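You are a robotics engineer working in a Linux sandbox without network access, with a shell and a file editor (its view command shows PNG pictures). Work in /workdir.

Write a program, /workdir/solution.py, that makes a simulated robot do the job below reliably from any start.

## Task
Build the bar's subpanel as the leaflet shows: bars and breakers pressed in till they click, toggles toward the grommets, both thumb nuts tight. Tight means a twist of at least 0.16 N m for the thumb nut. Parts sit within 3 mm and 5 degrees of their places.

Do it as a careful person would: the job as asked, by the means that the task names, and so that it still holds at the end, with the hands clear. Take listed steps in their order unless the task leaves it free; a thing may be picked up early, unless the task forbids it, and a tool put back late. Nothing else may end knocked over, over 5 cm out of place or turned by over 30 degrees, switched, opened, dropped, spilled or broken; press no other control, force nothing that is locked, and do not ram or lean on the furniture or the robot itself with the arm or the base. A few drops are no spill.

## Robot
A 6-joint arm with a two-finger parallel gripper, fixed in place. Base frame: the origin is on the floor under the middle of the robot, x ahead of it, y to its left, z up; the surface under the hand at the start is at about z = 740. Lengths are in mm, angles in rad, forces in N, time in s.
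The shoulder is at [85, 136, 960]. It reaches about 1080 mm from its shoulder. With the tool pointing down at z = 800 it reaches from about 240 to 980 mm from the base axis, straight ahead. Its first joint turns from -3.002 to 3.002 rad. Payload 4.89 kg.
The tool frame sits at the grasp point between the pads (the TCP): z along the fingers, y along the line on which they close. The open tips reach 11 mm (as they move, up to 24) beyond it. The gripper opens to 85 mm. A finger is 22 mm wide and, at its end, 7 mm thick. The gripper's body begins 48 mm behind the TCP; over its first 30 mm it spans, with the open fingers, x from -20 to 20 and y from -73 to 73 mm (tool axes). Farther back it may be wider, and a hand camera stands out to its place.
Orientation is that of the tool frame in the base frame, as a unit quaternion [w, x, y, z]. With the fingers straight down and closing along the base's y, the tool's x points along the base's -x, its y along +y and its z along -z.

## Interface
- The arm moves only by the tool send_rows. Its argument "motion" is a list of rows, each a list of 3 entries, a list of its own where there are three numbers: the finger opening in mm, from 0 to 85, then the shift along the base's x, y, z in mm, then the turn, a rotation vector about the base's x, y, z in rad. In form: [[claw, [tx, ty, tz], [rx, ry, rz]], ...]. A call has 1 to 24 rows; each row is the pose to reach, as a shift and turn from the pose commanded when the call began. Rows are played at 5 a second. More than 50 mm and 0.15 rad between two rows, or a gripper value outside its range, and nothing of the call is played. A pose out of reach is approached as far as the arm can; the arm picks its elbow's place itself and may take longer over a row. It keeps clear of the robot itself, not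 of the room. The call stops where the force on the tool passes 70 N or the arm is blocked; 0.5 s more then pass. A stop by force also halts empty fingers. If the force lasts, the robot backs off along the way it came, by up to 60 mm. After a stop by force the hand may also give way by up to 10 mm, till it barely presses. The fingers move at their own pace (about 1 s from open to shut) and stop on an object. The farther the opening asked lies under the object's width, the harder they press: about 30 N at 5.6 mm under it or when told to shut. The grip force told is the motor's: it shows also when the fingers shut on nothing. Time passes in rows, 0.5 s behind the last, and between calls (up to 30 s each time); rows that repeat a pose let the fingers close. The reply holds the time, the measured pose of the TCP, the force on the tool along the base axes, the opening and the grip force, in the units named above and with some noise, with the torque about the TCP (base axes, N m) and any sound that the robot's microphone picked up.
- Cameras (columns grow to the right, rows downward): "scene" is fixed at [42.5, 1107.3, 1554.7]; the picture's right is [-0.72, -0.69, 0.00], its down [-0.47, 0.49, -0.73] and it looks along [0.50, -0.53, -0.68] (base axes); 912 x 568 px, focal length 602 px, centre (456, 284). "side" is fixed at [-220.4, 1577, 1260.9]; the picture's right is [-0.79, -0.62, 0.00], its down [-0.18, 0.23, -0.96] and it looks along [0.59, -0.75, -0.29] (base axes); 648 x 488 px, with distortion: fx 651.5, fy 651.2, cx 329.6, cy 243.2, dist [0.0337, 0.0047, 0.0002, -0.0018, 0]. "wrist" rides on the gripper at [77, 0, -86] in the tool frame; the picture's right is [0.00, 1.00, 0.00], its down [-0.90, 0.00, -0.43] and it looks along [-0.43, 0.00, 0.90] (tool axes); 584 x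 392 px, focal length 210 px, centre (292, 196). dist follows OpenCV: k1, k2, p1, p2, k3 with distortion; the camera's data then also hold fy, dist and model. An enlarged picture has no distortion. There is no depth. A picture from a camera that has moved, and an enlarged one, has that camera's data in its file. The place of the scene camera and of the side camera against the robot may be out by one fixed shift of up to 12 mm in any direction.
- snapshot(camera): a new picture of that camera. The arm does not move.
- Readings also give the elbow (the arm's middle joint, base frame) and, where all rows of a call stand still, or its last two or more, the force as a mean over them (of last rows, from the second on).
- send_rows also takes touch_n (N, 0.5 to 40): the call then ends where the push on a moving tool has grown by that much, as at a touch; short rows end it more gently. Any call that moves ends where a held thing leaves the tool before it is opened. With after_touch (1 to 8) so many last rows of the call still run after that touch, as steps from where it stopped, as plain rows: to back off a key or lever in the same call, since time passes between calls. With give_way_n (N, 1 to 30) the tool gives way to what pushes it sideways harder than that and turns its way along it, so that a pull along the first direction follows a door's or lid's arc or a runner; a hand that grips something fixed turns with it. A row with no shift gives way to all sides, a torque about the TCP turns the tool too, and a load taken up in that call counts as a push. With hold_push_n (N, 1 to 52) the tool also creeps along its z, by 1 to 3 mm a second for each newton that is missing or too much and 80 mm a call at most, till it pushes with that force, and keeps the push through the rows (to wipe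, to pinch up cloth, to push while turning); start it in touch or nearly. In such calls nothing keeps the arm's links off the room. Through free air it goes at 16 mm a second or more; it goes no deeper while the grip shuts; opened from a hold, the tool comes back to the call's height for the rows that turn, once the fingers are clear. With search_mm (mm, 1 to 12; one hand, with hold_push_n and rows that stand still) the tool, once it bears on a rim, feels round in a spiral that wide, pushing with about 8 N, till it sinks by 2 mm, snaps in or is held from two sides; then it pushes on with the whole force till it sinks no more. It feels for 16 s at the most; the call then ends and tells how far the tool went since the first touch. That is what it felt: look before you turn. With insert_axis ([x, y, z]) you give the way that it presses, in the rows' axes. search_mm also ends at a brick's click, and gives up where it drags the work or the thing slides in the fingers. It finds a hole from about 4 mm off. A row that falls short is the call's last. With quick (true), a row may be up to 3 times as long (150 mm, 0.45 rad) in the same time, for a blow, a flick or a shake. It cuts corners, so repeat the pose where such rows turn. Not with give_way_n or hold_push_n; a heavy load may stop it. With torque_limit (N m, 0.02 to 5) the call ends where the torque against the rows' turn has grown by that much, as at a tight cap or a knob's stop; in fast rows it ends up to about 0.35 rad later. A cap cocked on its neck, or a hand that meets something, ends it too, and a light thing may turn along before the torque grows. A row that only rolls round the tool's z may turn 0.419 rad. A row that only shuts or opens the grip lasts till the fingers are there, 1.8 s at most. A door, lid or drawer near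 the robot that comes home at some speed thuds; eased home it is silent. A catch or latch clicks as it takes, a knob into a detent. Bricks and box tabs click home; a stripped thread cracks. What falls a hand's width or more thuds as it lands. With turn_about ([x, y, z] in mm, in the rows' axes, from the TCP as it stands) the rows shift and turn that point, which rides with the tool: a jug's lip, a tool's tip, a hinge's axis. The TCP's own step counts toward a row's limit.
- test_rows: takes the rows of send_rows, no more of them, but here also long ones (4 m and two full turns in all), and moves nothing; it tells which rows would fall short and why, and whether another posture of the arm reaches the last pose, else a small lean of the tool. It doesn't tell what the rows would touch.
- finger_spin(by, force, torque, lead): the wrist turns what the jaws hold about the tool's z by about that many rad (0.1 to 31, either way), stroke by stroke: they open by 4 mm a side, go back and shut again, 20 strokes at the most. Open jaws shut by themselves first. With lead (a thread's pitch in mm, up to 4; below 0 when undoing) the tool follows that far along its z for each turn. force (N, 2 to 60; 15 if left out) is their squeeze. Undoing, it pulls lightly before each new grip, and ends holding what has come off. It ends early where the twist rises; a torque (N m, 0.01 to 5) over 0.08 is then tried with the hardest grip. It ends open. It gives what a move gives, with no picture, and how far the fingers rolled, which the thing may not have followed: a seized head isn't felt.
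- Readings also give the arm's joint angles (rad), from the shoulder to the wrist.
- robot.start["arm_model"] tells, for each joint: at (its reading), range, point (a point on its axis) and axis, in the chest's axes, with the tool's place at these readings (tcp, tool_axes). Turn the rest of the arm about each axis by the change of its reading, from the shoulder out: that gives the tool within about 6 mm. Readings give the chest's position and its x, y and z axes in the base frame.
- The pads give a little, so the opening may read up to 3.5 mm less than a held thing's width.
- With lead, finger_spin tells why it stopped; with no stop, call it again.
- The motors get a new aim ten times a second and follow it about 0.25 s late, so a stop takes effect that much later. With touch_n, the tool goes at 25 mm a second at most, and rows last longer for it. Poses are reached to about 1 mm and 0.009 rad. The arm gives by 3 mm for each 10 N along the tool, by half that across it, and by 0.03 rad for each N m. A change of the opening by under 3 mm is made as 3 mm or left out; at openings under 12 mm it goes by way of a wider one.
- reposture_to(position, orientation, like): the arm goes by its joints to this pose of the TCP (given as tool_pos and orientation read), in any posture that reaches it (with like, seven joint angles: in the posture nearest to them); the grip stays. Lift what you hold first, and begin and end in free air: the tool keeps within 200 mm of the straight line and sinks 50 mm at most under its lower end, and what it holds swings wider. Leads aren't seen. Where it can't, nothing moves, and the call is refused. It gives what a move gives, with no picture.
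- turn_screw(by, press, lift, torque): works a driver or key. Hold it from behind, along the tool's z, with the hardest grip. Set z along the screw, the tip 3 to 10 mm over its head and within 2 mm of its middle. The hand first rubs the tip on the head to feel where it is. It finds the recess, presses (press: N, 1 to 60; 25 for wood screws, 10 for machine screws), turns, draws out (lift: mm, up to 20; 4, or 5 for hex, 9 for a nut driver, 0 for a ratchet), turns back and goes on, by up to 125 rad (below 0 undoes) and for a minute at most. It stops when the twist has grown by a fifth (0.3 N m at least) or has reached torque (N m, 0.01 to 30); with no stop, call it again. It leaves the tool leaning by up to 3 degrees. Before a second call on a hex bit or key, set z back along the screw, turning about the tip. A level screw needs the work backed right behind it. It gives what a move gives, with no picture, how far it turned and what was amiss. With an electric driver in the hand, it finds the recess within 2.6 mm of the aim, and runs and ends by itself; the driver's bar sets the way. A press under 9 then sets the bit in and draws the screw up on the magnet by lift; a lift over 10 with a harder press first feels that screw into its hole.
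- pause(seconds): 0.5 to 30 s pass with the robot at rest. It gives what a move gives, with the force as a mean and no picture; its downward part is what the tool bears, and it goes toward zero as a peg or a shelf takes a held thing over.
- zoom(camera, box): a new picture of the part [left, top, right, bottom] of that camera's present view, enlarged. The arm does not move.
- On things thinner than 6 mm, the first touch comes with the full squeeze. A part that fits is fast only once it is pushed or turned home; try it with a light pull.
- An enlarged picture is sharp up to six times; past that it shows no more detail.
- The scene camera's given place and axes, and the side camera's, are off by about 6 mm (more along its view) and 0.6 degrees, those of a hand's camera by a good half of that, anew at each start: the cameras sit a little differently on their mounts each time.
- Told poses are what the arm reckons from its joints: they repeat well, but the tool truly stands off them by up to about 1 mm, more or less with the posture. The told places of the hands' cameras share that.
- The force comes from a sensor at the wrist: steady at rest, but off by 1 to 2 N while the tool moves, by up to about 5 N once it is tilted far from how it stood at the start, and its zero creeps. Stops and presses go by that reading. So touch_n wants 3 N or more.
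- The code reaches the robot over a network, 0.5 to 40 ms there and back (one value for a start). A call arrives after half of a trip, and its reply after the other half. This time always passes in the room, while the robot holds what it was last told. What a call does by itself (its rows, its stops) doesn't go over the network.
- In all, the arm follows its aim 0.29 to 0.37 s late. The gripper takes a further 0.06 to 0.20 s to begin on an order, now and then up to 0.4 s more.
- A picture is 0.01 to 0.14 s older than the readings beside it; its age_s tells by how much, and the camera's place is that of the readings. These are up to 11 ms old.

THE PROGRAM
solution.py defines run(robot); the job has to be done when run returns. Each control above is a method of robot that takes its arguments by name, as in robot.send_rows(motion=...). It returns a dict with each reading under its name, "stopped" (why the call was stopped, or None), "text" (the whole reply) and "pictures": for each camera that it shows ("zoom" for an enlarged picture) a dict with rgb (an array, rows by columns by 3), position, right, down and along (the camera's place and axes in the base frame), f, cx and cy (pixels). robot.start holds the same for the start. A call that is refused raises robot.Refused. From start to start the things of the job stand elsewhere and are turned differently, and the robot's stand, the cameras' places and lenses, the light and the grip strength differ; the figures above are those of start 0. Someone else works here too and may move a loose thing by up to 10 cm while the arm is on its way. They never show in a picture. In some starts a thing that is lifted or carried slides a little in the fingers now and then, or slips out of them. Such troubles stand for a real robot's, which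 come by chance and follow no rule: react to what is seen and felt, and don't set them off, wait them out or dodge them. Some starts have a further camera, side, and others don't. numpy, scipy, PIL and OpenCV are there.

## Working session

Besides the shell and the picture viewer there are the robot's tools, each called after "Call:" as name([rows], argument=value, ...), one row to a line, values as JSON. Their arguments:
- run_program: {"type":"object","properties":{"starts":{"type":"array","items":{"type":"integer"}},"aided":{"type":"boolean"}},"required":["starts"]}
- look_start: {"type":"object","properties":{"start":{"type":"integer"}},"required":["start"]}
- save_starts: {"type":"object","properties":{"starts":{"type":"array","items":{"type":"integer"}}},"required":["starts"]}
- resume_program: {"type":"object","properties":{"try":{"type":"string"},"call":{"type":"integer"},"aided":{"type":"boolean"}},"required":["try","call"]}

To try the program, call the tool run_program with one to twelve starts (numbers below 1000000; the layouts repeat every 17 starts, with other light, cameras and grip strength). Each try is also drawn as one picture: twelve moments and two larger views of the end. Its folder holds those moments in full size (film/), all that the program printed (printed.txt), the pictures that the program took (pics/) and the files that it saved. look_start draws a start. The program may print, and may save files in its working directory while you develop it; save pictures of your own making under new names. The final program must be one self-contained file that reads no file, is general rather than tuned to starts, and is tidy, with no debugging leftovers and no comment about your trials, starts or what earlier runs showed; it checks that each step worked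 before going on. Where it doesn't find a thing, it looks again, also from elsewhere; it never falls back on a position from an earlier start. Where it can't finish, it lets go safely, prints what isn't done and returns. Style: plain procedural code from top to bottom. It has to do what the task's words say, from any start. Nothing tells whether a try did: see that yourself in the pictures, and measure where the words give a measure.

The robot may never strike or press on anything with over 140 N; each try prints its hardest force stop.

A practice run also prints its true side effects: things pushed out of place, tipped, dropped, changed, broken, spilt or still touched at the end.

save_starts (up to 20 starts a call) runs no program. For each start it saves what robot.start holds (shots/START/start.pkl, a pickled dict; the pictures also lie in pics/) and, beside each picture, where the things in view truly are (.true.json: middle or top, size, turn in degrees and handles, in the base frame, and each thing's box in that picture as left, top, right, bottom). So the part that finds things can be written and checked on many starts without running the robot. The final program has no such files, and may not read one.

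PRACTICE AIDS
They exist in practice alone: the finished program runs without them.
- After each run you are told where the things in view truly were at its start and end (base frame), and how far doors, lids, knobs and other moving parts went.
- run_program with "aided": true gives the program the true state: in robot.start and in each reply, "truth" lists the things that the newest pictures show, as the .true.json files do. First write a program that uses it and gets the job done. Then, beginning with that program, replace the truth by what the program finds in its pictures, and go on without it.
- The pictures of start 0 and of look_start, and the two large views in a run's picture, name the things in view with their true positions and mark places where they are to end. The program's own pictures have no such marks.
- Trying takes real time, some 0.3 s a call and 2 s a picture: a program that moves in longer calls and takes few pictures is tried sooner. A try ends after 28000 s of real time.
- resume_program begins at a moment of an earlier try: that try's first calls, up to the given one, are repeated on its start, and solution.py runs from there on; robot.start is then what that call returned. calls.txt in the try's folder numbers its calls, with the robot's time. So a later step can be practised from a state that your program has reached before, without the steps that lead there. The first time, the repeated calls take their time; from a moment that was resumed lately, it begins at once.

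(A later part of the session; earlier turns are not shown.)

```bash
cd /workdir && cat src/d_boxes.py src/e_search.py
```

```text
# ---------------------------------------------------------------- room taken by things and by the hand

NO_BOXES = np.zeros((0, 15))
CAMERA = (77, 0, -86)


def boxes_of(solids, T):
    """Rows of centre, half sizes and the nine entries of the axes, for solids at pose T."""
    solids = np.asarray(solids, float)
    return np.hstack([apply(T, solids[:, :3]), solids[:, 3:6], np.tile(T[:3, :3].ravel(), (len(solids), 1))])


def tip_reach(gap):
    """How far the finger tips stand beyond the TCP at this opening."""
    return np.sqrt(57.5 ** 2 - (gap / 2 - 5.7) ** 2) - 33.3


def hand_boxes(gap):
    """The gripper in tool axes; the first two boxes are the pads."""
    tip, inner = tip_reach(gap), gap / 2
    boxes = [boxes_of([block(11, (s * inner, s * (inner + 7.5)), (tip - 37.5, tip), BLACK) for s in (-1, 1)], frame())]
    swing = np.arctan2(tip + 33.3, inner - 5.7) - np.radians(57.4)
    crank = np.array([30.6 + 31.8 * np.cos(swing), -83.5 + 31.8 * np.sin(swing)])
    joint, heel = np.array([inner + 7.5, tip - 44.5]), np.array([inner + 25.5, tip - 51])
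    links = [((13.2, -77.5), joint, 19.5, 5), (crank, heel, 13.5, 6), ((30.6, -83.5), crank, 9, 7),
             (joint, heel, 9, 6), (joint + (4, 0), (inner + 7.5, tip - 19), 7.5, 3.5)]
    for s in (-1, 1):
        for a, b, width, thick in links:
            a, b = np.array([0, s * a[0], a[1]]), np.array([0, s * b[0], b[1]])
            T = frame(rot("x", heading((b - a)[1:])), (a + b) / 2)
            boxes.append(boxes_of([block(width, np.linalg.norm(b - a) / 2 + thick, thick, BLACK)], T))
    boxes.append(boxes_of([block(20, 22, (-80, -48), BLACK), block(31, 38, (-110, -66), BLACK),
                           block((-60, -30), 19, (-120, -72), BLACK), block((30, 80), 10, (-124, -100), BLACK)], frame()))
    boxes.append(boxes_of([block(21, 21, (-26, -1), BLACK)], frame(rot("y", -25.5), CAMERA)))
    return np.vstack(boxes)


def placed(boxes, poses):
    """The boxes carried along to each of the poses."""
    R = poses[..., None, :3, :3]
    centres = (R @ boxes[:, :3, None])[..., 0] + poses[..., None, :3, 3]
    axes = (R @ boxes[:, 6:].reshape(-1, 3, 3)).reshape(centres.shape[:-1] + (9,))
    return np.concatenate([centres, np.broadcast_to(boxes[:, 3:6], centres.shape), axes], -1)


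def in_box_axes(points, boxes):
    axes = boxes[:, 6:].reshape(-1, 3, 3)
    local = points @ axes.transpose(1, 0, 2).reshape(3, -1)
    return local.reshape(points.shape[:-1] + (len(boxes), 3)) - np.einsum("mi,mij->mj", boxes[:, :3], axes)


def point_gaps(points, boxes):
    """Distance from each point to each box, below zero inside it."""
    outside = np.abs(in_box_axes(points, boxes)) - boxes[:, 3:6]
    return np.sqrt((np.maximum(outside, 0) ** 2).sum(-1)) + np.minimum(outside.max(-1), 0)


def box_gaps(first, second):
    """The widest gap that any separating plane leaves between the boxes of each pair."""
    A, B = (b[:, 6:].reshape(-1, 3, 3).transpose(0, 2, 1) for b in (first, second))
    crossed = np.cross(A[:, :, None], B[:, None]).reshape(-1, 9, 3)
    axes = unit(np.concatenate([A, B, np.where((np.abs(crossed) < 1e-3).all(-1, keepdims=True), A[:, :1], crossed)], 1))
    spread = sum(np.abs(axes @ M.transpose(0, 2, 1)) @ b[:, 3:6, None] for M, b in ((A, first), (B, second)))
    return (np.abs(axes @ (second[:, :3] - first[:, :3])[:, :, None]) - spread).max((1, 2))


def hidden(view, points, boxes):
    """Whether one of the boxes, or the hand, is between the camera and each point."""
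    boxes = np.vstack([boxes, view["hand"]])
    eye = in_box_axes(view["pose"][:3, 3], boxes)
    rays = in_box_axes(points, boxes) - eye
    rays = np.where(np.abs(rays) < 1e-9, 1e-9, rays)
    mid, span = -eye / rays, boxes[:, 3:6] / np.abs(rays)
    enter = (mid - span).max(-1)
    return ((enter < (mid + span).min(-1)) & (enter > 0) & (enter < 0.995)).any(-1)


def grown(boxes, by):
    return np.hstack([boxes[:, :3], boxes[:, 3:6] + by, boxes[:, 6:]])


def least_gaps(poses, shapes, boxes, limit):
    """At each pose, the least distance (up to limit) from the shapes that it carries to the boxes."""
    moved = placed(shapes, poses)
    span = np.linalg.norm(shapes[:, 3:6], axis=1)
    boxes = boxes[(point_gaps(poses[:, :3, 3], boxes) < (np.linalg.norm(shapes[:, :3], axis=1) + span).max() + limit).any(0)]
    least = np.full(len(poses), float(limit))
    k, m, n = np.nonzero(point_gaps(moved[..., :3], boxes) - span[:, None] < limit)
    if len(k):
        np.minimum.at(least, k, box_gaps(moved[k, m], boxes[n]))
    return least


def lowest(boxes):
    return boxes[..., 2] - (np.abs(boxes[..., 12:]) * boxes[..., 3:6]).sum(-1)


def middle_of(thing):
    return apply(thing["pose"], KINDS[thing["kind"]]["middle"])


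def thing_boxes(things):
    return np.vstack([NO_BOXES] + [boxes_of(KINDS[t["kind"]]["solids"], t["pose"]) for t in things if t["pose"] is not None])
# ---------------------------------------------------------------- exact poses from edges


def edge_terms(view, kind, T, window, blockers):
    """The kind's visible edge points at pose T, each with the edge that the picture has next to it."""
    eye = apply(inv(T), view["pose"][:3, 3])
    points, tangents, _, contrast, _ = seen_edges(kind["solids"], eye, T[2, :3], np.clip(kind["radius"] / 22, 1.2, 5))
    world = apply(T, points)
    keep = in_picture(view, project(view, world))
    keep[keep] = ~hidden(view, world[keep], blockers)
    if keep.sum() < 6:
        return None
    found = match_edges(view, world[keep], tangents[keep] @ T[:3, :3].T, contrast[keep], window)
    return (points[keep], *found, keep.mean())


def edge_errors(view, T, terms):
    points, pixels, normal, _, scale, _ = terms
    return ((project(view, apply(T, points)) - pixels) * normal).sum(1) / scale


def edge_weights(terms, errors, window):
    return np.minimum(terms[3] / 0.04, 1) / (1 + (errors / (0.3 * window)) ** 2) ** 2


def fit(views, name, T, windows, freedom, blockers=NO_BOXES, axes=np.eye(3)):
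    """Moves the pose T till the kind's edges lie on those in the views.

    freedom tells how far T may be out along (mm) and about (degrees) the given axes.
    Gives the pose, the share of the visible edges that were found, and the share that is visible.
    """
    kind = KINDS[name]
    pivot = frame(axes, apply(T, kind["middle"]))
    in_pivot = inv(pivot) @ T
    prior = np.diag(1 / (np.array(freedom, float) * np.repeat([1, np.pi / 180], 3) + 1e-6) ** 2)
    state, quality, visible = np.zeros(6), 0.0, 0.0
    for window in windows:
        T = nudged(pivot, state) @ in_pivot
        seen = [(v, terms) for v in views for terms in [edge_terms(v, kind, T, window, blockers)] if terms]
        if not seen:
            return T, 0.0, 0.0
        trials = [nudged(pivot, state + d) @ in_pivot for d in np.vstack([np.zeros(6), 1e-4 * np.eye(6)])]
        errors, *moved = [np.concatenate([edge_errors(v, P, terms) for v, terms in seen]) for P in trials]
        J = (np.array(moved) - errors).T / 1e-4
        terms = [np.concatenate([t[k] for _, t in seen]) for k in range(5)]
        step = np.zeros(6)
        for _ in range(6):
            weights = edge_weights(terms, errors + J @ step, window) / max(0.7, window) ** 2
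            step = -np.linalg.solve(J.T @ (J * weights[:, None]) + prior, J.T @ (weights * errors) + prior @ state)
        state = state + step
        near = np.abs(errors + J @ step) < 0.45 + 0.5 / terms[4]
        quality, visible = np.mean(near * np.minimum(terms[3] / 0.03, 1)), max(t[5] for _, t in seen)
    return nudged(pivot, state) @ in_pivot, quality, visible


# ---------------------------------------------------------------- finding things in pictures


def ramp(values, zero, one):
    return np.clip((values - zero) / (one - zero), 0, 1)


def paint_maps(view):
    """For each paint, how well each pixel suits it; the bright bench top serves as white."""
    if "paints" not in view:
        rgb = cv2.GaussianBlur(view["rgb"].astype(np.float32), (0, 0), 0.7)
        small = rgb[::4, ::4].reshape(-1, 3)
        pale = small[small.min(1) >= np.percentile(small.min(1), 85)]
        hue, saturation, value = cv2.split(cv2.cvtColor(rgb / np.median(pale, 0).astype(np.float32), cv2.COLOR_RGB2HSV))
        vivid = ramp(saturation, 0.3, 0.5) * ramp(value * saturation, 0.08, 0.16)

        def tint(centre, width):
            return vivid * ramp(np.abs((hue - centre + 180) % 360 - 180), width + 8, width)

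        maps = np.zeros((12,) + hue.shape, np.float32)
        maps[BLACK] = (1 - vivid) * ramp(value, 0.58, 0.38)
        maps[DIM] = (1 - vivid) * ramp(value, 0.8, 0.6)
        maps[GREY] = (1 - vivid) * ramp(value, 0.15, 0.35) * ramp(value, 1.0, 0.85)
        maps[WHITE] = (1 - vivid) * ramp(value, 0.4, 0.7)
        maps[METAL] = np.maximum((1 - vivid) * ramp(value, 0.25, 0.45), tint(47, 12))
        maps[RED], maps[ORANGE], maps[YELLOW] = tint(356, 9), tint(21, 9), tint(50, 9)
        maps[BLUE] = tint(218, 12) * ramp(saturation, 0.45, 0.6)
        maps[BRASS] = np.maximum(tint(47, 12), 0.5 * ramp(value, 1.02, 1.12))
        maps[COPPER] = np.maximum(tint(28, 20), ramp(value, 0.9, 1.05))
        view["paints"] = maps
    return view["paints"]


def feature_maps(view, shrink):
    """The paint maps and six maps of edges by direction, at 1 / shrink of the picture's size."""
    if shrink not in view:
        def reduced(image):
            return cv2.resize(image, None, fx=1 / shrink, fy=1 / shrink, interpolation=cv2.INTER_AREA)

        tone = reduced(view["tone"])
        gx, gy = (cv2.Sobel(tone, cv2.CV_32F, k, 1 - k, scale=0.25) for k in (1, 0))
        edges = []
        for a in np.radians(np.arange(0, 180, 30)):
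            across = np.abs(gx * np.cos(a) + gy * np.sin(a)).max(2)
            along = np.abs(gy * np.cos(a) - gx * np.sin(a)).max(2)
            edge = np.maximum(across - along, 0).astype(np.float32)
            edges.append(cv2.GaussianBlur(edge / (edge + 0.05), (0, 0), 0.7))
        view[shrink] = np.stack([reduced(m) for m in paint_maps(view)] + edges)
    return view[shrink]


def appearance(kind, eye):
    """Sample points on the kind as seen from about eye: points, tangents, paints (0 on edges),
    groups (the paint, or 12 for points around it that should not have it) and each group's share in the score."""
    offset = eye - kind["middle"]
    key = (*np.round(unit(offset) * 5).astype(int), int(round(2 * np.log2(np.linalg.norm(offset)))))
    if key not in kind["looks"]:
        solids, radius = kind["solids"], kind["radius"]
        toward = unit(np.array(key[:3]) + [0.011, 0.007, 0.003])
        eye = kind["middle"] + toward * 2 ** (key[3] / 2)
        edges, tangents, owners, _, outer = seen_edges(solids, eye, toward, radius / 7)
        edges, tangents, owners, outer = (a[::1 + len(edges) // 130] for a in (edges, tangents, owners, outer))
        across = unit(np.cross(toward, [0.6, 0.8, 0]))
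        grid = np.stack(np.meshgrid(*[np.linspace(-radius, radius, 36)] * 2), -1).reshape(-1, 2)
        rays = unit(kind["middle"] + grid @ [across, np.cross(toward, across)] - eye)
        depth, which, _ = cast(solids, eye, rays)
        paints = np.where(which < 0, NOTHING, solids[which, 7]).astype(int)
        groups = [(edges, tangents, np.zeros(len(edges), int), np.zeros(len(edges), int))]
        for paint in np.unique(paints[paints > 0]):
            chosen = np.flatnonzero(paints == paint)
            chosen = chosen[np.linspace(0, len(chosen) - 1, min(len(chosen), 24)).astype(int)]
            groups.append((eye + rays[chosen] * depth[chosen, None], rays[chosen], paints[chosen], paints[chosen]))
        shares = np.sqrt(np.bincount(paints, minlength=12))
        shares[0] = 0
        shares = 0.5 * shares / shares.sum()
        shares[0] = 0.5
        outer &= ~np.isin(solids[owners, 7], (WHITE, METAL))
        side = unit(np.cross(edges - eye, tangents))[outer]
        inward = cast(solids, eye, unit(edges[outer] + 0.5 * side - eye))[1] >= 0
        around = edges[outer] + np.where(inward, -1, 1)[:, None] * side * (1.5 + radius / 15)
        groups.append((around, side, solids[owners[outer], 7].astype(int), np.full(len(around), 12)))
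        kind["looks"][key] = [np.concatenate(column) for column in zip(*groups)] + [shares]
    return kind["looks"][key]


def likeness(view, name, poses, shifts, step, blockers=NO_BOXES):
    """How well the kind suits the picture at each pose, moved by each of the shifts (about step apart)."""
    kind = KINDS[name]
    middle = apply(poses[0], kind["middle"])
    scale = view["f"] / max(30, apply(inv(view["pose"]), middle)[2])
    shrink = float(np.clip(2 ** (np.round(2 * np.log2(scale * step * 0.6)) / 2), 1, 16))
    maps = feature_maps(view, shrink)
    height, width = maps.shape[1:]
    slide = np.rint((project(view, middle + shifts) - project(view, middle)) / shrink).astype(np.int32)
    scores = np.zeros((len(poses), len(shifts)))
    for k, T in enumerate(poses):
        points, tangents, paints, groups, shares = appearance(kind, apply(inv(T), view["pose"][:3, 3]))
        world = apply(T, points)
        pixels = project(view, world)
        along = project(view, world + tangents @ T[:3, :3].T) - pixels
        layer = np.where(paints > 0, paints, 12 + np.rint(np.arctan2(along[:, 0], -along[:, 1]) / np.pi * 6).astype(int) % 6)
        shown = in_picture(view, pixels, 0)
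        if len(blockers):
            shown &= ~hidden(view, world, blockers)
        at = np.rint((pixels[shown] + 0.5) / shrink - 0.5).astype(np.int32)
        u, v = (np.clip(at[:, None, i] + slide[:, i], 0, size - 1) for i, size in enumerate((width, height)))
        member = (groups[shown] == np.arange(13)[:, None]).astype(np.float32)
        unseen = 0.1 * np.bincount(groups, minlength=13)[:, None] + 0.01
        means = (member @ maps[layer[shown, None], v, u] + 0.15 * unseen) / (member.sum(1, keepdims=True) + unseen)
        scores[k] = np.exp(shares @ np.log(means[:12] + 0.03)) * (1 - 0.5 * means[12])
    return scores


def on_level(view, pixels, z):
    rays = np.concatenate([(pixels - view["centre"]) / view["f"], np.ones(pixels.shape[:-1] + (1,))], -1) @ view["pose"][:3, :3].T
    return view["pose"][:3, 3] + rays * (z - view["pose"][2, 3]) / np.minimum(rays[..., 2:], -0.05)


def square(reach, step):
    line = np.arange(-round(reach / step), round(reach / step) + 1) * step
    return np.stack(np.meshgrid(line, line, [0.0]), -1).reshape(-1, 3)


def search(views, name, spot, reach, rests, step=None, blockers=NO_BOXES):
    """Tries the kind in each way of resting and at each turn within reach of a spot; gives (score, pose), best first."""
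    kind = KINDS[name]
    step = step or np.clip(kind["radius"] / 13, 2, 9)
    shifts = square(reach, step)
    count = int(np.clip(np.pi * kind["radius"] / step, 18, 72))
    found = []
    for rest in rests:
        turns = np.arange(0, 360 / (kind["alike"] if abs(rest[2, 2]) > 0.99 else 1), 360 / count)
        poses = [frame(rot("z", a), spot) @ rest for a in turns]
        scores = np.mean([likeness(v, name, poses, shifts, step, blockers) for v in views], 0)
        best = scores.max(1)
        peaks = np.flatnonzero((best >= np.roll(best, 1)) & (best >= np.roll(best, -1)))
        found += [(best[k], shifted(poses[k], shifts[scores[k].argmax()])) for k in peaks[np.argsort(-best[peaks])][:2]]
    return sorted(found, key=lambda f: -f[0])


def likely_spots(view, name, ground, blockers):
    """The places on a grid of bench points where the picture shows the paints that give the kind away."""
    kind = KINDS[name]
    inner, outer, height, width = kind["mark"]
    step = np.linalg.norm(ground[0, 1] - ground[0, 0])
    pixels = project(view, ground + height * UP)
    if inner == NOTHING:
        tone = sample(view["tone"], pixels).mean(2)
        ring = [ndimage.shift(tone, 4 / step * np.array([np.cos(a), np.sin(a)]), order=1, mode="nearest")
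                for a in np.radians(np.arange(0, 360, 45))]
        core = ramp(np.min(ring, 0) - tone, 0.02, 0.15) * 8
    else:
        core = sample(paint_maps(view)[inner], pixels)
    around = (2.4 if outer == WHITE else 1.2) * kind["radius"]
    score = ndimage.uniform_filter(core * in_picture(view, pixels), int(width / step) | 1)
    score *= ndimage.uniform_filter(sample(paint_maps(view)[outer], pixels), int(around / step) | 1) ** (1 + (outer != WHITE)) + 0.01
    score = ndimage.gaussian_filter(score, 0.2 * width / step)
    peaks = (score == ndimage.maximum_filter(score, int(min(kind["radius"], 40) / step) | 1)) & (score > 0.005)
    peaks[peaks] = ~hidden(view, ground[peaks] + height * UP, blockers)
    return list(zip(score[peaks], ground[peaks]))


def polish(views, name, T, step, blockers):
    """The best pose on a finer grid of shifts and turns around T."""
    kind = KINDS[name]
    middle, shifts = apply(T, kind["middle"]), square(3 * step, step)
    turns = np.arange(-3, 4) * np.degrees(1.3 * step / kind["radius"])
    poses = [frame(rot("z", a), middle) @ shifted(T, -middle) for a in turns]
    scores = np.mean([likeness(v, name, poses, shifts, step, blockers) for v in views], 0)
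    k, m = np.unravel_index(scores.argmax(), scores.shape)
    return shifted(poses[k], shifts[m])


def refine(views, name, T, blockers=NO_BOXES, height=1.5, tilt=0.5):
    """From a rough resting pose to an exact one; gives the pose and how well it suits the views (0 to 1)."""
    step = np.clip(KINDS[name]["radius"] / 30, 1, 2.5)
    T = polish(views, name, T, step, blockers)
    tilt = max(tilt, 4 * (name == "thumb nut"))
    T, edges, visible = fit(views, name, T, [2.5 * step, 1.5 * step, 1.2], (5, 5, height, tilt, tilt, 8), blockers)
    if name == "thumb nut" and abs(T[2, 2]) < 0.97:
        level = unit(np.cross(UP, T[:3, 2]))
        T = frame(np.column_stack([level, np.cross(T[:3, 2], level), T[:3, 2]]), T[:3, 3])
    colours = np.mean([likeness(v, name, [T], np.zeros((1, 3)), step, blockers) for v in views])
    return T, np.sqrt(edges * colours) * min(1, visible / 0.5)
```

```bash
cd /workdir && cat src/f_arm.py src/g_travel.py src/h_survey.py
```

```text
# ---------------------------------------------------------------- the arm


def measure_arm(start):
    """Takes the lengths of the links and the joints' ranges from the robot's own model."""
    model = start["arm_model"]
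    used = [0, 1, 3, 4, 5, 6]
    points = np.array(model["point"])[used] + start["chest position"]
    axes = unit(np.array(model["axis"])[used])

    def apart(a, b, axis):
        return np.linalg.norm(np.cross(b - a, axis))

    S.base = np.array([*points[0, :2], points[1, 2]])
    S.upper_arm, S.forearm = apart(points[1], points[2], axes[1]), apart(points[2], points[3], axes[1])
    S.wrist_side = (points[4] - points[0]) @ axes[1]
    S.wrist_offset = apart(points[4], points[5], axes[5])
    S.hand_length = (np.add(model["tcp"], start["chest position"]) - points[4]) @ axes[5]
    S.limits = np.array(model["range"])[used] + [0.1, -0.1]
    S.limits[2, 0] = 0.12
    S.limits[4] = [0.45, np.pi - 0.45]


def wrist_axes(position, z):
    """For a TCP and a tool's z: the wrist's middle, the shoulder's axis and the middle wrist joint's axis."""
    wrist = position - S.hand_length * z
    out = wrist - S.base
    swing = np.arctan2(out[..., 1], out[..., 0]) - np.arcsin(np.minimum(1, S.wrist_side / np.hypot(out[..., 0], out[..., 1])))
    shoulder = np.stack([-np.sin(swing), np.cos(swing), 0 * swing], -1)
    return wrist, shoulder, unit(np.cross(z, shoulder))


def solve_arm(poses):
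    """The joint angles at these poses, by how far each is out of reach (mm), and points along the arm."""
    z = poses[..., :3, 2]
    wrist, shoulder, link = wrist_axes(poses[..., :3, 3], z)
    ahead = np.cross(shoulder, UP)
    knuckle = wrist - S.wrist_offset * link
    out, rise = ((knuckle - S.base) * ahead).sum(-1), knuckle[..., 2] - S.base[2]
    a, b = S.upper_arm, S.forearm
    bend = np.arccos(np.clip((out ** 2 + rise ** 2 - a * a - b * b) / (2 * a * b), -1, 1))
    lift = np.arctan2(out, rise) - np.arctan2(b * np.sin(bend), a + b * np.cos(bend))
    pitch = np.arctan2(-link[..., 2], (link * ahead).sum(-1))
    roll = np.arctan2((poses[..., :3, 1] * link).sum(-1), -(poses[..., :3, 0] * link).sum(-1))
    joints = np.stack([np.arctan2(ahead[..., 1], ahead[..., 0]), lift, bend, lift + bend - pitch,
                       np.arccos(np.clip((z * shoulder).sum(-1), -1, 1)), roll], -1)
    longest = np.sqrt(a * a + b * b + 2 * a * b * np.cos(S.limits[2, 0] + 0.01))
    beyond = out - np.sqrt(np.maximum(longest ** 2 - rise ** 2, 0))
    elbow = S.base + a * (np.sin(lift)[..., None] * ahead + np.cos(lift)[..., None] * UP)
    side = S.wrist_side * shoulder
    chain = [(poses[..., :3, 3] - 140 * z, wrist - 25 * z, 5), (wrist, knuckle - 20 * link, 4),
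             (knuckle, knuckle - 1.15 * side, 5), (knuckle - side, elbow, 11), (elbow + side, S.base + side, 8)]
    spheres = [p + (q - p) * t for p, q, count in chain for t in np.linspace(0, 1, count)]
    return joints, beyond, np.stack(spheres, -2)


def reachable(poses, spare=0.0):
    joints, beyond, spheres = solve_arm(poses)
    off_base = np.linalg.norm(spheres[..., :5, :2] - S.base[:2], axis=-1).min(-1) > 280
    return ((joints >= S.limits[:, 0]) & (joints <= S.limits[:, 1])).all(-1) & (beyond <= -spare + 0.5) & off_base


def tool_poses(positions, z, rolls):
    """Tool poses from TCPs, directions of the fingers and angles of the last joint."""
    link = wrist_axes(positions, z)[2]
    x = -link * np.cos(rolls)[..., None] - np.cross(z, link) * np.sin(rolls)[..., None]
    poses = np.tile(np.eye(4), rolls.shape + (1, 1))
    poses[..., :3, :] = np.stack([x, np.cross(z, x), z, positions], -1)
    return poses


def pulled_in(poses):
    """The poses, each drawn toward the shoulder as far as the arm needs to reach it."""
    poses = np.array(poses)
    joints, beyond, _ = solve_arm(poses)
    poses[..., 0, 3] -= np.maximum(beyond, 0) * np.cos(joints[..., 0])
    poses[..., 1, 3] -= np.maximum(beyond, 0) * np.sin(joints[..., 0])
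    return poses


def line(A, B, count):
    """count poses from A (left out) straight to B."""
    t = np.arange(1, count + 1)[:, None] / count
    poses = np.tile(np.eye(4), (count, 1, 1))
    poses[:, :3, :3] = Rotation.from_rotvec(t * turn_of(B[:3, :3] @ A[:3, :3].T)).as_matrix() @ A[:3, :3]
    poses[:, :3, 3] = A[:3, 3] + t * (B[:3, 3] - A[:3, 3])
    return poses


def rows_needed(A, B, step):
    return int(max(1, np.ceil(np.linalg.norm(B[:3, 3] - A[:3, 3]) / step), np.ceil(angle_between(A, B) / 7)))


def swing(A, B, step):
    """Poses from A (left out) to B round the robot's base, with the last joint kept in its range."""
    ends = np.array([A, B])
    out = ends[:, :3, 3] - S.base
    polar = np.column_stack([np.hypot(out[:, 0], out[:, 1]), np.arctan2(out[:, 1], out[:, 0]), ends[:, 2, 3],
                             solve_arm(ends)[0][:, 5], ends[:, :3, 2]])
    t = np.linspace(0, 1, 121)
    mixed = polar[0] + t[:, None] * (polar[1] - polar[0])
    positions = np.column_stack([S.base[0] + mixed[:, 0] * np.cos(mixed[:, 1]), S.base[1] + mixed[:, 0] * np.sin(mixed[:, 1]), mixed[:, 2]])
    poses = tool_poses(positions, unit(mixed[:, 4:]), mixed[:, 3])
    turns = Rotation.from_matrix(poses[1:, :3, :3] @ poses[:-1, :3, :3].transpose(0, 2, 1)).magnitude()
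    effort = np.maximum(np.linalg.norm(np.diff(positions, axis=0), axis=1) / step, turns / 0.115) + 1e-6
    effort = np.concatenate([[0], np.cumsum(effort)])
    chosen = np.searchsorted(effort, np.linspace(0, effort[-1], int(np.ceil(effort[-1])) + 1)[1:])
    return poses[np.minimum(chosen, 120)]


def note(reply):
    """Takes in the readings of a reply."""
    w, x, y, z = reply["orientation"]
    S.tool = frame(Rotation.from_quat([x, y, z, w]).as_matrix(), reply["tool_pos"])
    S.reply = reply
    S.force = np.array(reply.get("mean force", reply["ft_force"]), float)
    S.clicked |= any(sound in str(reply.get("heard")) for sound in ("snap", "click"))
    if "heard" in reply.get("text", ""): say("HEARD", reply.get("heard"), [l for l in reply["text"].split("\n") if "heard" in l])  #D
    if "heard: snap" in reply.get("text", ""): S.clicked = True  #D
    return reply


def holds():
    return abs(S.reply["finger_gap"] - S.held["width"] + 1) < 3.5 and S.reply["finger_force"] > 5


def send(poses, gap=None, **options):
    """One call of rows through these poses; the rows count from where the tool now stands."""
    S.gap = S.gap if gap is None else float(np.clip(gap, 0, 85))
    rows = [[S.gap, (T[:3, 3] - S.tool[:3, 3]).tolist(), turn_of(T[:3, :3] @ S.tool[:3, :3].T).tolist()] for T in poses]
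    reply = note(S.robot.send_rows(motion=rows, **options))
    if S.held is not None and ("left the tool" in str(reply["stopped"]) or not holds()):
        raise Trouble("the " + S.held["kind"] + " slipped out of the fingers")
    return reply


def follow(poses, gap=None):
    """Goes through the poses in free air and comes to rest at the last."""
    poses = list(poses) + [poses[-1]]
    while poses:
        rows = []
        while poses and len(rows) < 22:
            last = rows[-1] if rows else S.tool
            rows.append(line(last, poses[0], rows_needed(last, poses[0], 48))[0])
            if np.allclose(rows[-1], poses[0], atol=1e-6):
                poses.pop(0)
        reply = send(rows, gap)
        if reply["stopped"]:
            raise Trouble("a move was stopped: " + str(reply["stopped"]))
        if np.linalg.norm(S.tool[:3, 3] - rows[-1][:3, 3]) > 25 or angle_between(S.tool, rows[-1]) > 8:
            raise Trouble("the arm did not get where it was sent")


def settle(T, within=0.3):
    """Takes out what is left between the tool and the pose T."""
    for _ in range(3):
        if np.linalg.norm(S.tool[:3, 3] - T[:3, 3]) < within and angle_between(S.tool, T) < within:
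            return
        follow([T])


def slide(T, step=25, gap=None):
    follow(line(S.tool, T, rows_needed(S.tool, T, step)), gap)
# ---------------------------------------------------------------- getting about without touching anything

DOWN = np.diag([-1.0, 1.0, -1.0])
ARM_RADII = np.repeat([42, 44, 46, 48, 62], [5, 4, 5, 11, 8])


def others(*without):
    return [t for t in S.things if not any(t is other for other in without)]


def obstacles(*without):
    """The boxes of everything known on the bench, but for the given things."""
    return np.vstack([S.boards, S.clutter, thing_boxes(others(*without))])


def blockers_of(*without):
    """The boxes that can hide something from the camera."""
    return np.vstack([S.boards, thing_boxes(others(*without))])


def clearance(poses, gap, world, load=NO_BOXES, limit=15):
    """At each pose, the least distance (up to limit) from the hand, its load and the arm to the world."""
    poses = np.asarray(poses)
    hand = hand_boxes(gap)
    spheres = solve_arm(poses)[2]
    least = least_gaps(poses, np.vstack([hand, load]), world, limit)
    least = np.minimum(least, lowest(placed(hand[2:], poses)).min(1) - S.bench)
    least = np.minimum(least, (spheres[..., 2] - ARM_RADII).min(1) - S.bench)
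    tall = world[2 * world[:, 2] - lowest(world) > (spheres[..., 2] - ARM_RADII).min() - limit]
    if len(tall):
        least = np.minimum(least, (point_gaps(spheres, tall).min(-1) - ARM_RADII).min(1))
    return least


def raised(T, by):
    return pulled_in(shifted(T, by * UP))


def route(A, B, gap, world, load=NO_BOXES, step=45):
    """The lowest way from A to B that stays clear: up, round the base, and down. None if there is none."""
    wanted = np.minimum(10, clearance([A, B], gap, world, load) - 1.5)
    for extra in (0, 25, 55, 90, 130, 180, 240, 320):
        level = max(A[2, 3], B[2, 3]) + extra
        top_a, top_b = raised(A, level - A[2, 3]), raised(B, level - B[2, 3])
        across = pulled_in(swing(top_a, top_b, 15))
        rise, sink = line(A, top_a, rows_needed(A, top_a, 20)), line(top_b, B, rows_needed(top_b, B, 20))
        if not reachable(across).all() or clearance(across, gap, world, load).min() < min(10, wanted.min() + extra / 4):
            continue
        if all(clearance(leg, gap, world, load).min() >= least for leg, least in zip((rise, sink), wanted)):
            return [*line(A, top_a, rows_needed(A, top_a, step)), *pulled_in(swing(top_a, top_b, step)),
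                    *line(top_b, B, rows_needed(top_b, B, step))]
    return None


def load_boxes():
    return NO_BOXES if S.held is None else boxes_of(KINDS[S.held["kind"]]["solids"], S.held["in hand"])


def travel(T, gap=None):
    """Takes the hand, with what it holds, to the pose T."""
    world, load = obstacles(S.held), load_boxes()
    width = max(S.gap, gap or 0) if S.held is None else S.held["width"]
    way = route(S.tool, T, width, world, load, 45 if S.held is None else 32)
    if way is None:
        raise Trouble("no clear way for the hand")
    follow(way, gap)


# ---------------------------------------------------------------- taking pictures


def make_view(picture):
    u, _, vt = np.linalg.svd(np.stack([picture["right"], picture["down"], picture["along"]], 1))
    told = frame(u @ vt, picture["position"] - S.camera_shift)
    tone = cv2.GaussianBlur(np.sqrt(picture["rgb"].astype(np.float32) / 255 + 0.02), (0, 0), 0.8)
    return dict(told=told, pose=nudged(told, S.camera_error), f=picture["f"], rgb=picture["rgb"], tone=tone,
                centre=np.array([picture["cx"], picture["cy"]]) - 0.5, tool=S.tool,
                hand=placed(hand_boxes(S.reply["finger_gap"]), S.tool))


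def look(points=None, margin=0):
    """A picture from the hand's camera, enlarged onto the points and margin mm around them."""
    height, width = S.lens["rgb"].shape[:2]
    box = [0, 0, width, height]
    if points is not None:
        now = dict(S.lens, pose=S.tool @ S.mount)
        points = np.atleast_2d(points)
        depth = np.maximum(apply(inv(now["pose"]), points)[:, 2:], 30)
        pixels, pad = project(now, points), margin * now["f"] / depth
        low, high = (pixels - pad).min(0), (pixels + pad).max(0)
        half = np.array([width, height]) / 2 * np.clip(((high - low) / [width, height]).max(), 1 / 6, 1)
        middle = np.clip((low + high) / 2, half, [width, height] - half)
        box = np.rint([*(middle - half), *(middle + half)]).astype(int).tolist()
    return make_view(S.robot.zoom(camera="wrist", box=box)["pictures"]["zoom"])


def viewpoint(target, distance, facing, slant):
    """The tool pose whose camera looks along the heading facing, slant degrees off the plumb line, at the target."""
    R = rot("z", facing) @ rot("y", 13 - slant) @ DOWN
    sight = rot("z", facing) @ rot("y", -slant) @ -UP
    return frame(R, target - distance * sight - R @ S.mount[:3, 3])


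def go_look(target, distance, facings, slants=(13, 26, 40, 52)):
    """Takes the camera to the first of these views of the target that is within reach and clear."""
    poses = np.array([viewpoint(target, distance, facing, slant) for slant in slants for facing in facings])
    poses = poses[reachable(poses, 5)]
    world = obstacles()
    for T in poses:
        way = clearance([T], S.gap, world)[0] > 12 and route(S.tool, T, S.gap, world)
        if way:
            follow(way)
            return True
    return False


def outward(point):
    return heading(point - S.base)
# ---------------------------------------------------------------- finding the enclosure


def ground_grid(centre, reach, step):
    points = square(reach, step)
    side = int(round(np.sqrt(len(points))))
    return points.reshape(side, side, 3) + [centre[0], centre[1], S.bench]


def strip_poses(view, centre):
    """The likeliest poses of the enclosure, told by its long copper strip on the black platform."""
    ground = ground_grid(centre, 600, 4)
    pixels = project(view, ground + 12 * UP)
    copper, dark = (sample(paint_maps(view)[paint], pixels) * in_picture(view, pixels) for paint in (COPPER, BLACK))
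    found = []
    for a in range(0, 360, 4):
        x, y, _ = (square(100, 4) @ rot("z", a)).T.reshape(3, 51, 51)
        score = 1.0
        for image, low, high in ((copper, 11, 29), (dark, -34, 6), (dark, 33, 45)):
            band = (np.abs(x) < 86) & (y > low) & (y < high)
            score = score * cv2.filter2D(image, -1, band / band.sum())
        found.append((score.max(), frame(rot("z", a), ground.reshape(-1, 3)[score.argmax()])))
    peaks = [f for k, f in enumerate(found) if f[0] >= max(found[k - 1][0], found[(k + 1) % len(found)][0])]
    return [T for score, T in sorted(peaks, key=lambda f: -f[0])[:4] if score > 0.1]


def match_lengthwise(view, poses):
    """The enclosure's best pose along the length of these; its row of like stabs makes several look right."""
    return max((refine([view], "enclosure", T @ frame(None, [x, 0, 0]), height=5) for T in poses for x in range(-72, 73, 12)),
               key=lambda f: f[1])


def find_enclosure():
    """Looks down from high up, first where the scene camera points and then all round."""
    scene = S.robot.start["pictures"]["scene"]
    hint = scene["position"] + scene["along"] * (S.bench - scene["position"][2]) / scene["along"][2]
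    for turn in (0, 25, -25, 60, -60, 100, -100):
        facing = outward(hint) + turn
        target = np.array([*(S.base + rot("z", facing) @ [740, 0, 0])[:2], S.bench])
        if not go_look(target, 560, [facing]):
            continue
        for rough in strip_poses(look(target, 400), target):
            close = look(rough[:3, 3], 190)
            found = search([close], "enclosure", rough[:3, 3], 70, KINDS["enclosure"]["usual"], 4)
            T, quality = match_lengthwise(close, [P for _, P in found])
            say("enclosure", quality)  #D
            if quality > 0.45:
                return T
    raise Trouble("the enclosure was not found")


def calibrate(views, T):
    """Finds the hand camera's error on its mount, together with the enclosure's pose, from views of it."""
    kind = KINDS["enclosure"]
    prior = np.diag(1 / np.array([20, 20, 1, 0.002, 0.002, 0.1, 3, 3, 3, 0.005, 0.005, 0.005]) ** 2)
    T = frame(rot("z", heading(T[:3, 0])), [*T[:2, 3], S.bench])
    state = np.concatenate([np.zeros(6), S.camera_error])

    def errors_at(x, seen):
        return np.concatenate([edge_errors(dict(v, pose=nudged(v["told"], x[6:])), nudged(T, x[:6]), t) for v, t in seen])

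    # Each view is first matched by itself, since together they disagree by the camera's error.
    singles = [refine([v], "enclosure", search_near([v], "enclosure", T, 12), height=4)[0] for v in views]
    for window in (1.0, 1.5, 1.0, 0.7):
        seen = [(v, terms) for v, P in zip(views, singles) for terms in [edge_terms(v, kind, P, window, NO_BOXES)] if terms]
        terms = [np.concatenate([t[k] for _, t in seen]) for k in range(5)]
        for width in (10, 3, 1.5, window, window):
            errors = errors_at(state, seen)
            J = np.array([errors_at(state + d, seen) - errors for d in 1e-5 * np.eye(12)]).T / 1e-5
            weights = edge_weights(terms, errors, width) / 10
            state = state - np.linalg.solve(J.T @ (J * weights[:, None]) + prior, J.T @ (weights * errors) + prior @ state)
        S.camera_error = state[6:]
        singles = [nudged(T, state[:6])] * len(views)
        for v in views:
            v["pose"] = nudged(v["told"], S.camera_error)
    return singles[0]


def search_near(views, name, T, reach, blockers=NO_BOXES):
    """The best pose within reach of T that is turned as T is."""
    step = max(1.5, reach / 6)
    shifts = square(reach, step)
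    scores = np.mean([likeness(v, name, [T], shifts, step, blockers) for v in views], 0)
    return shifted(T, shifts[scores.argmax()])
```

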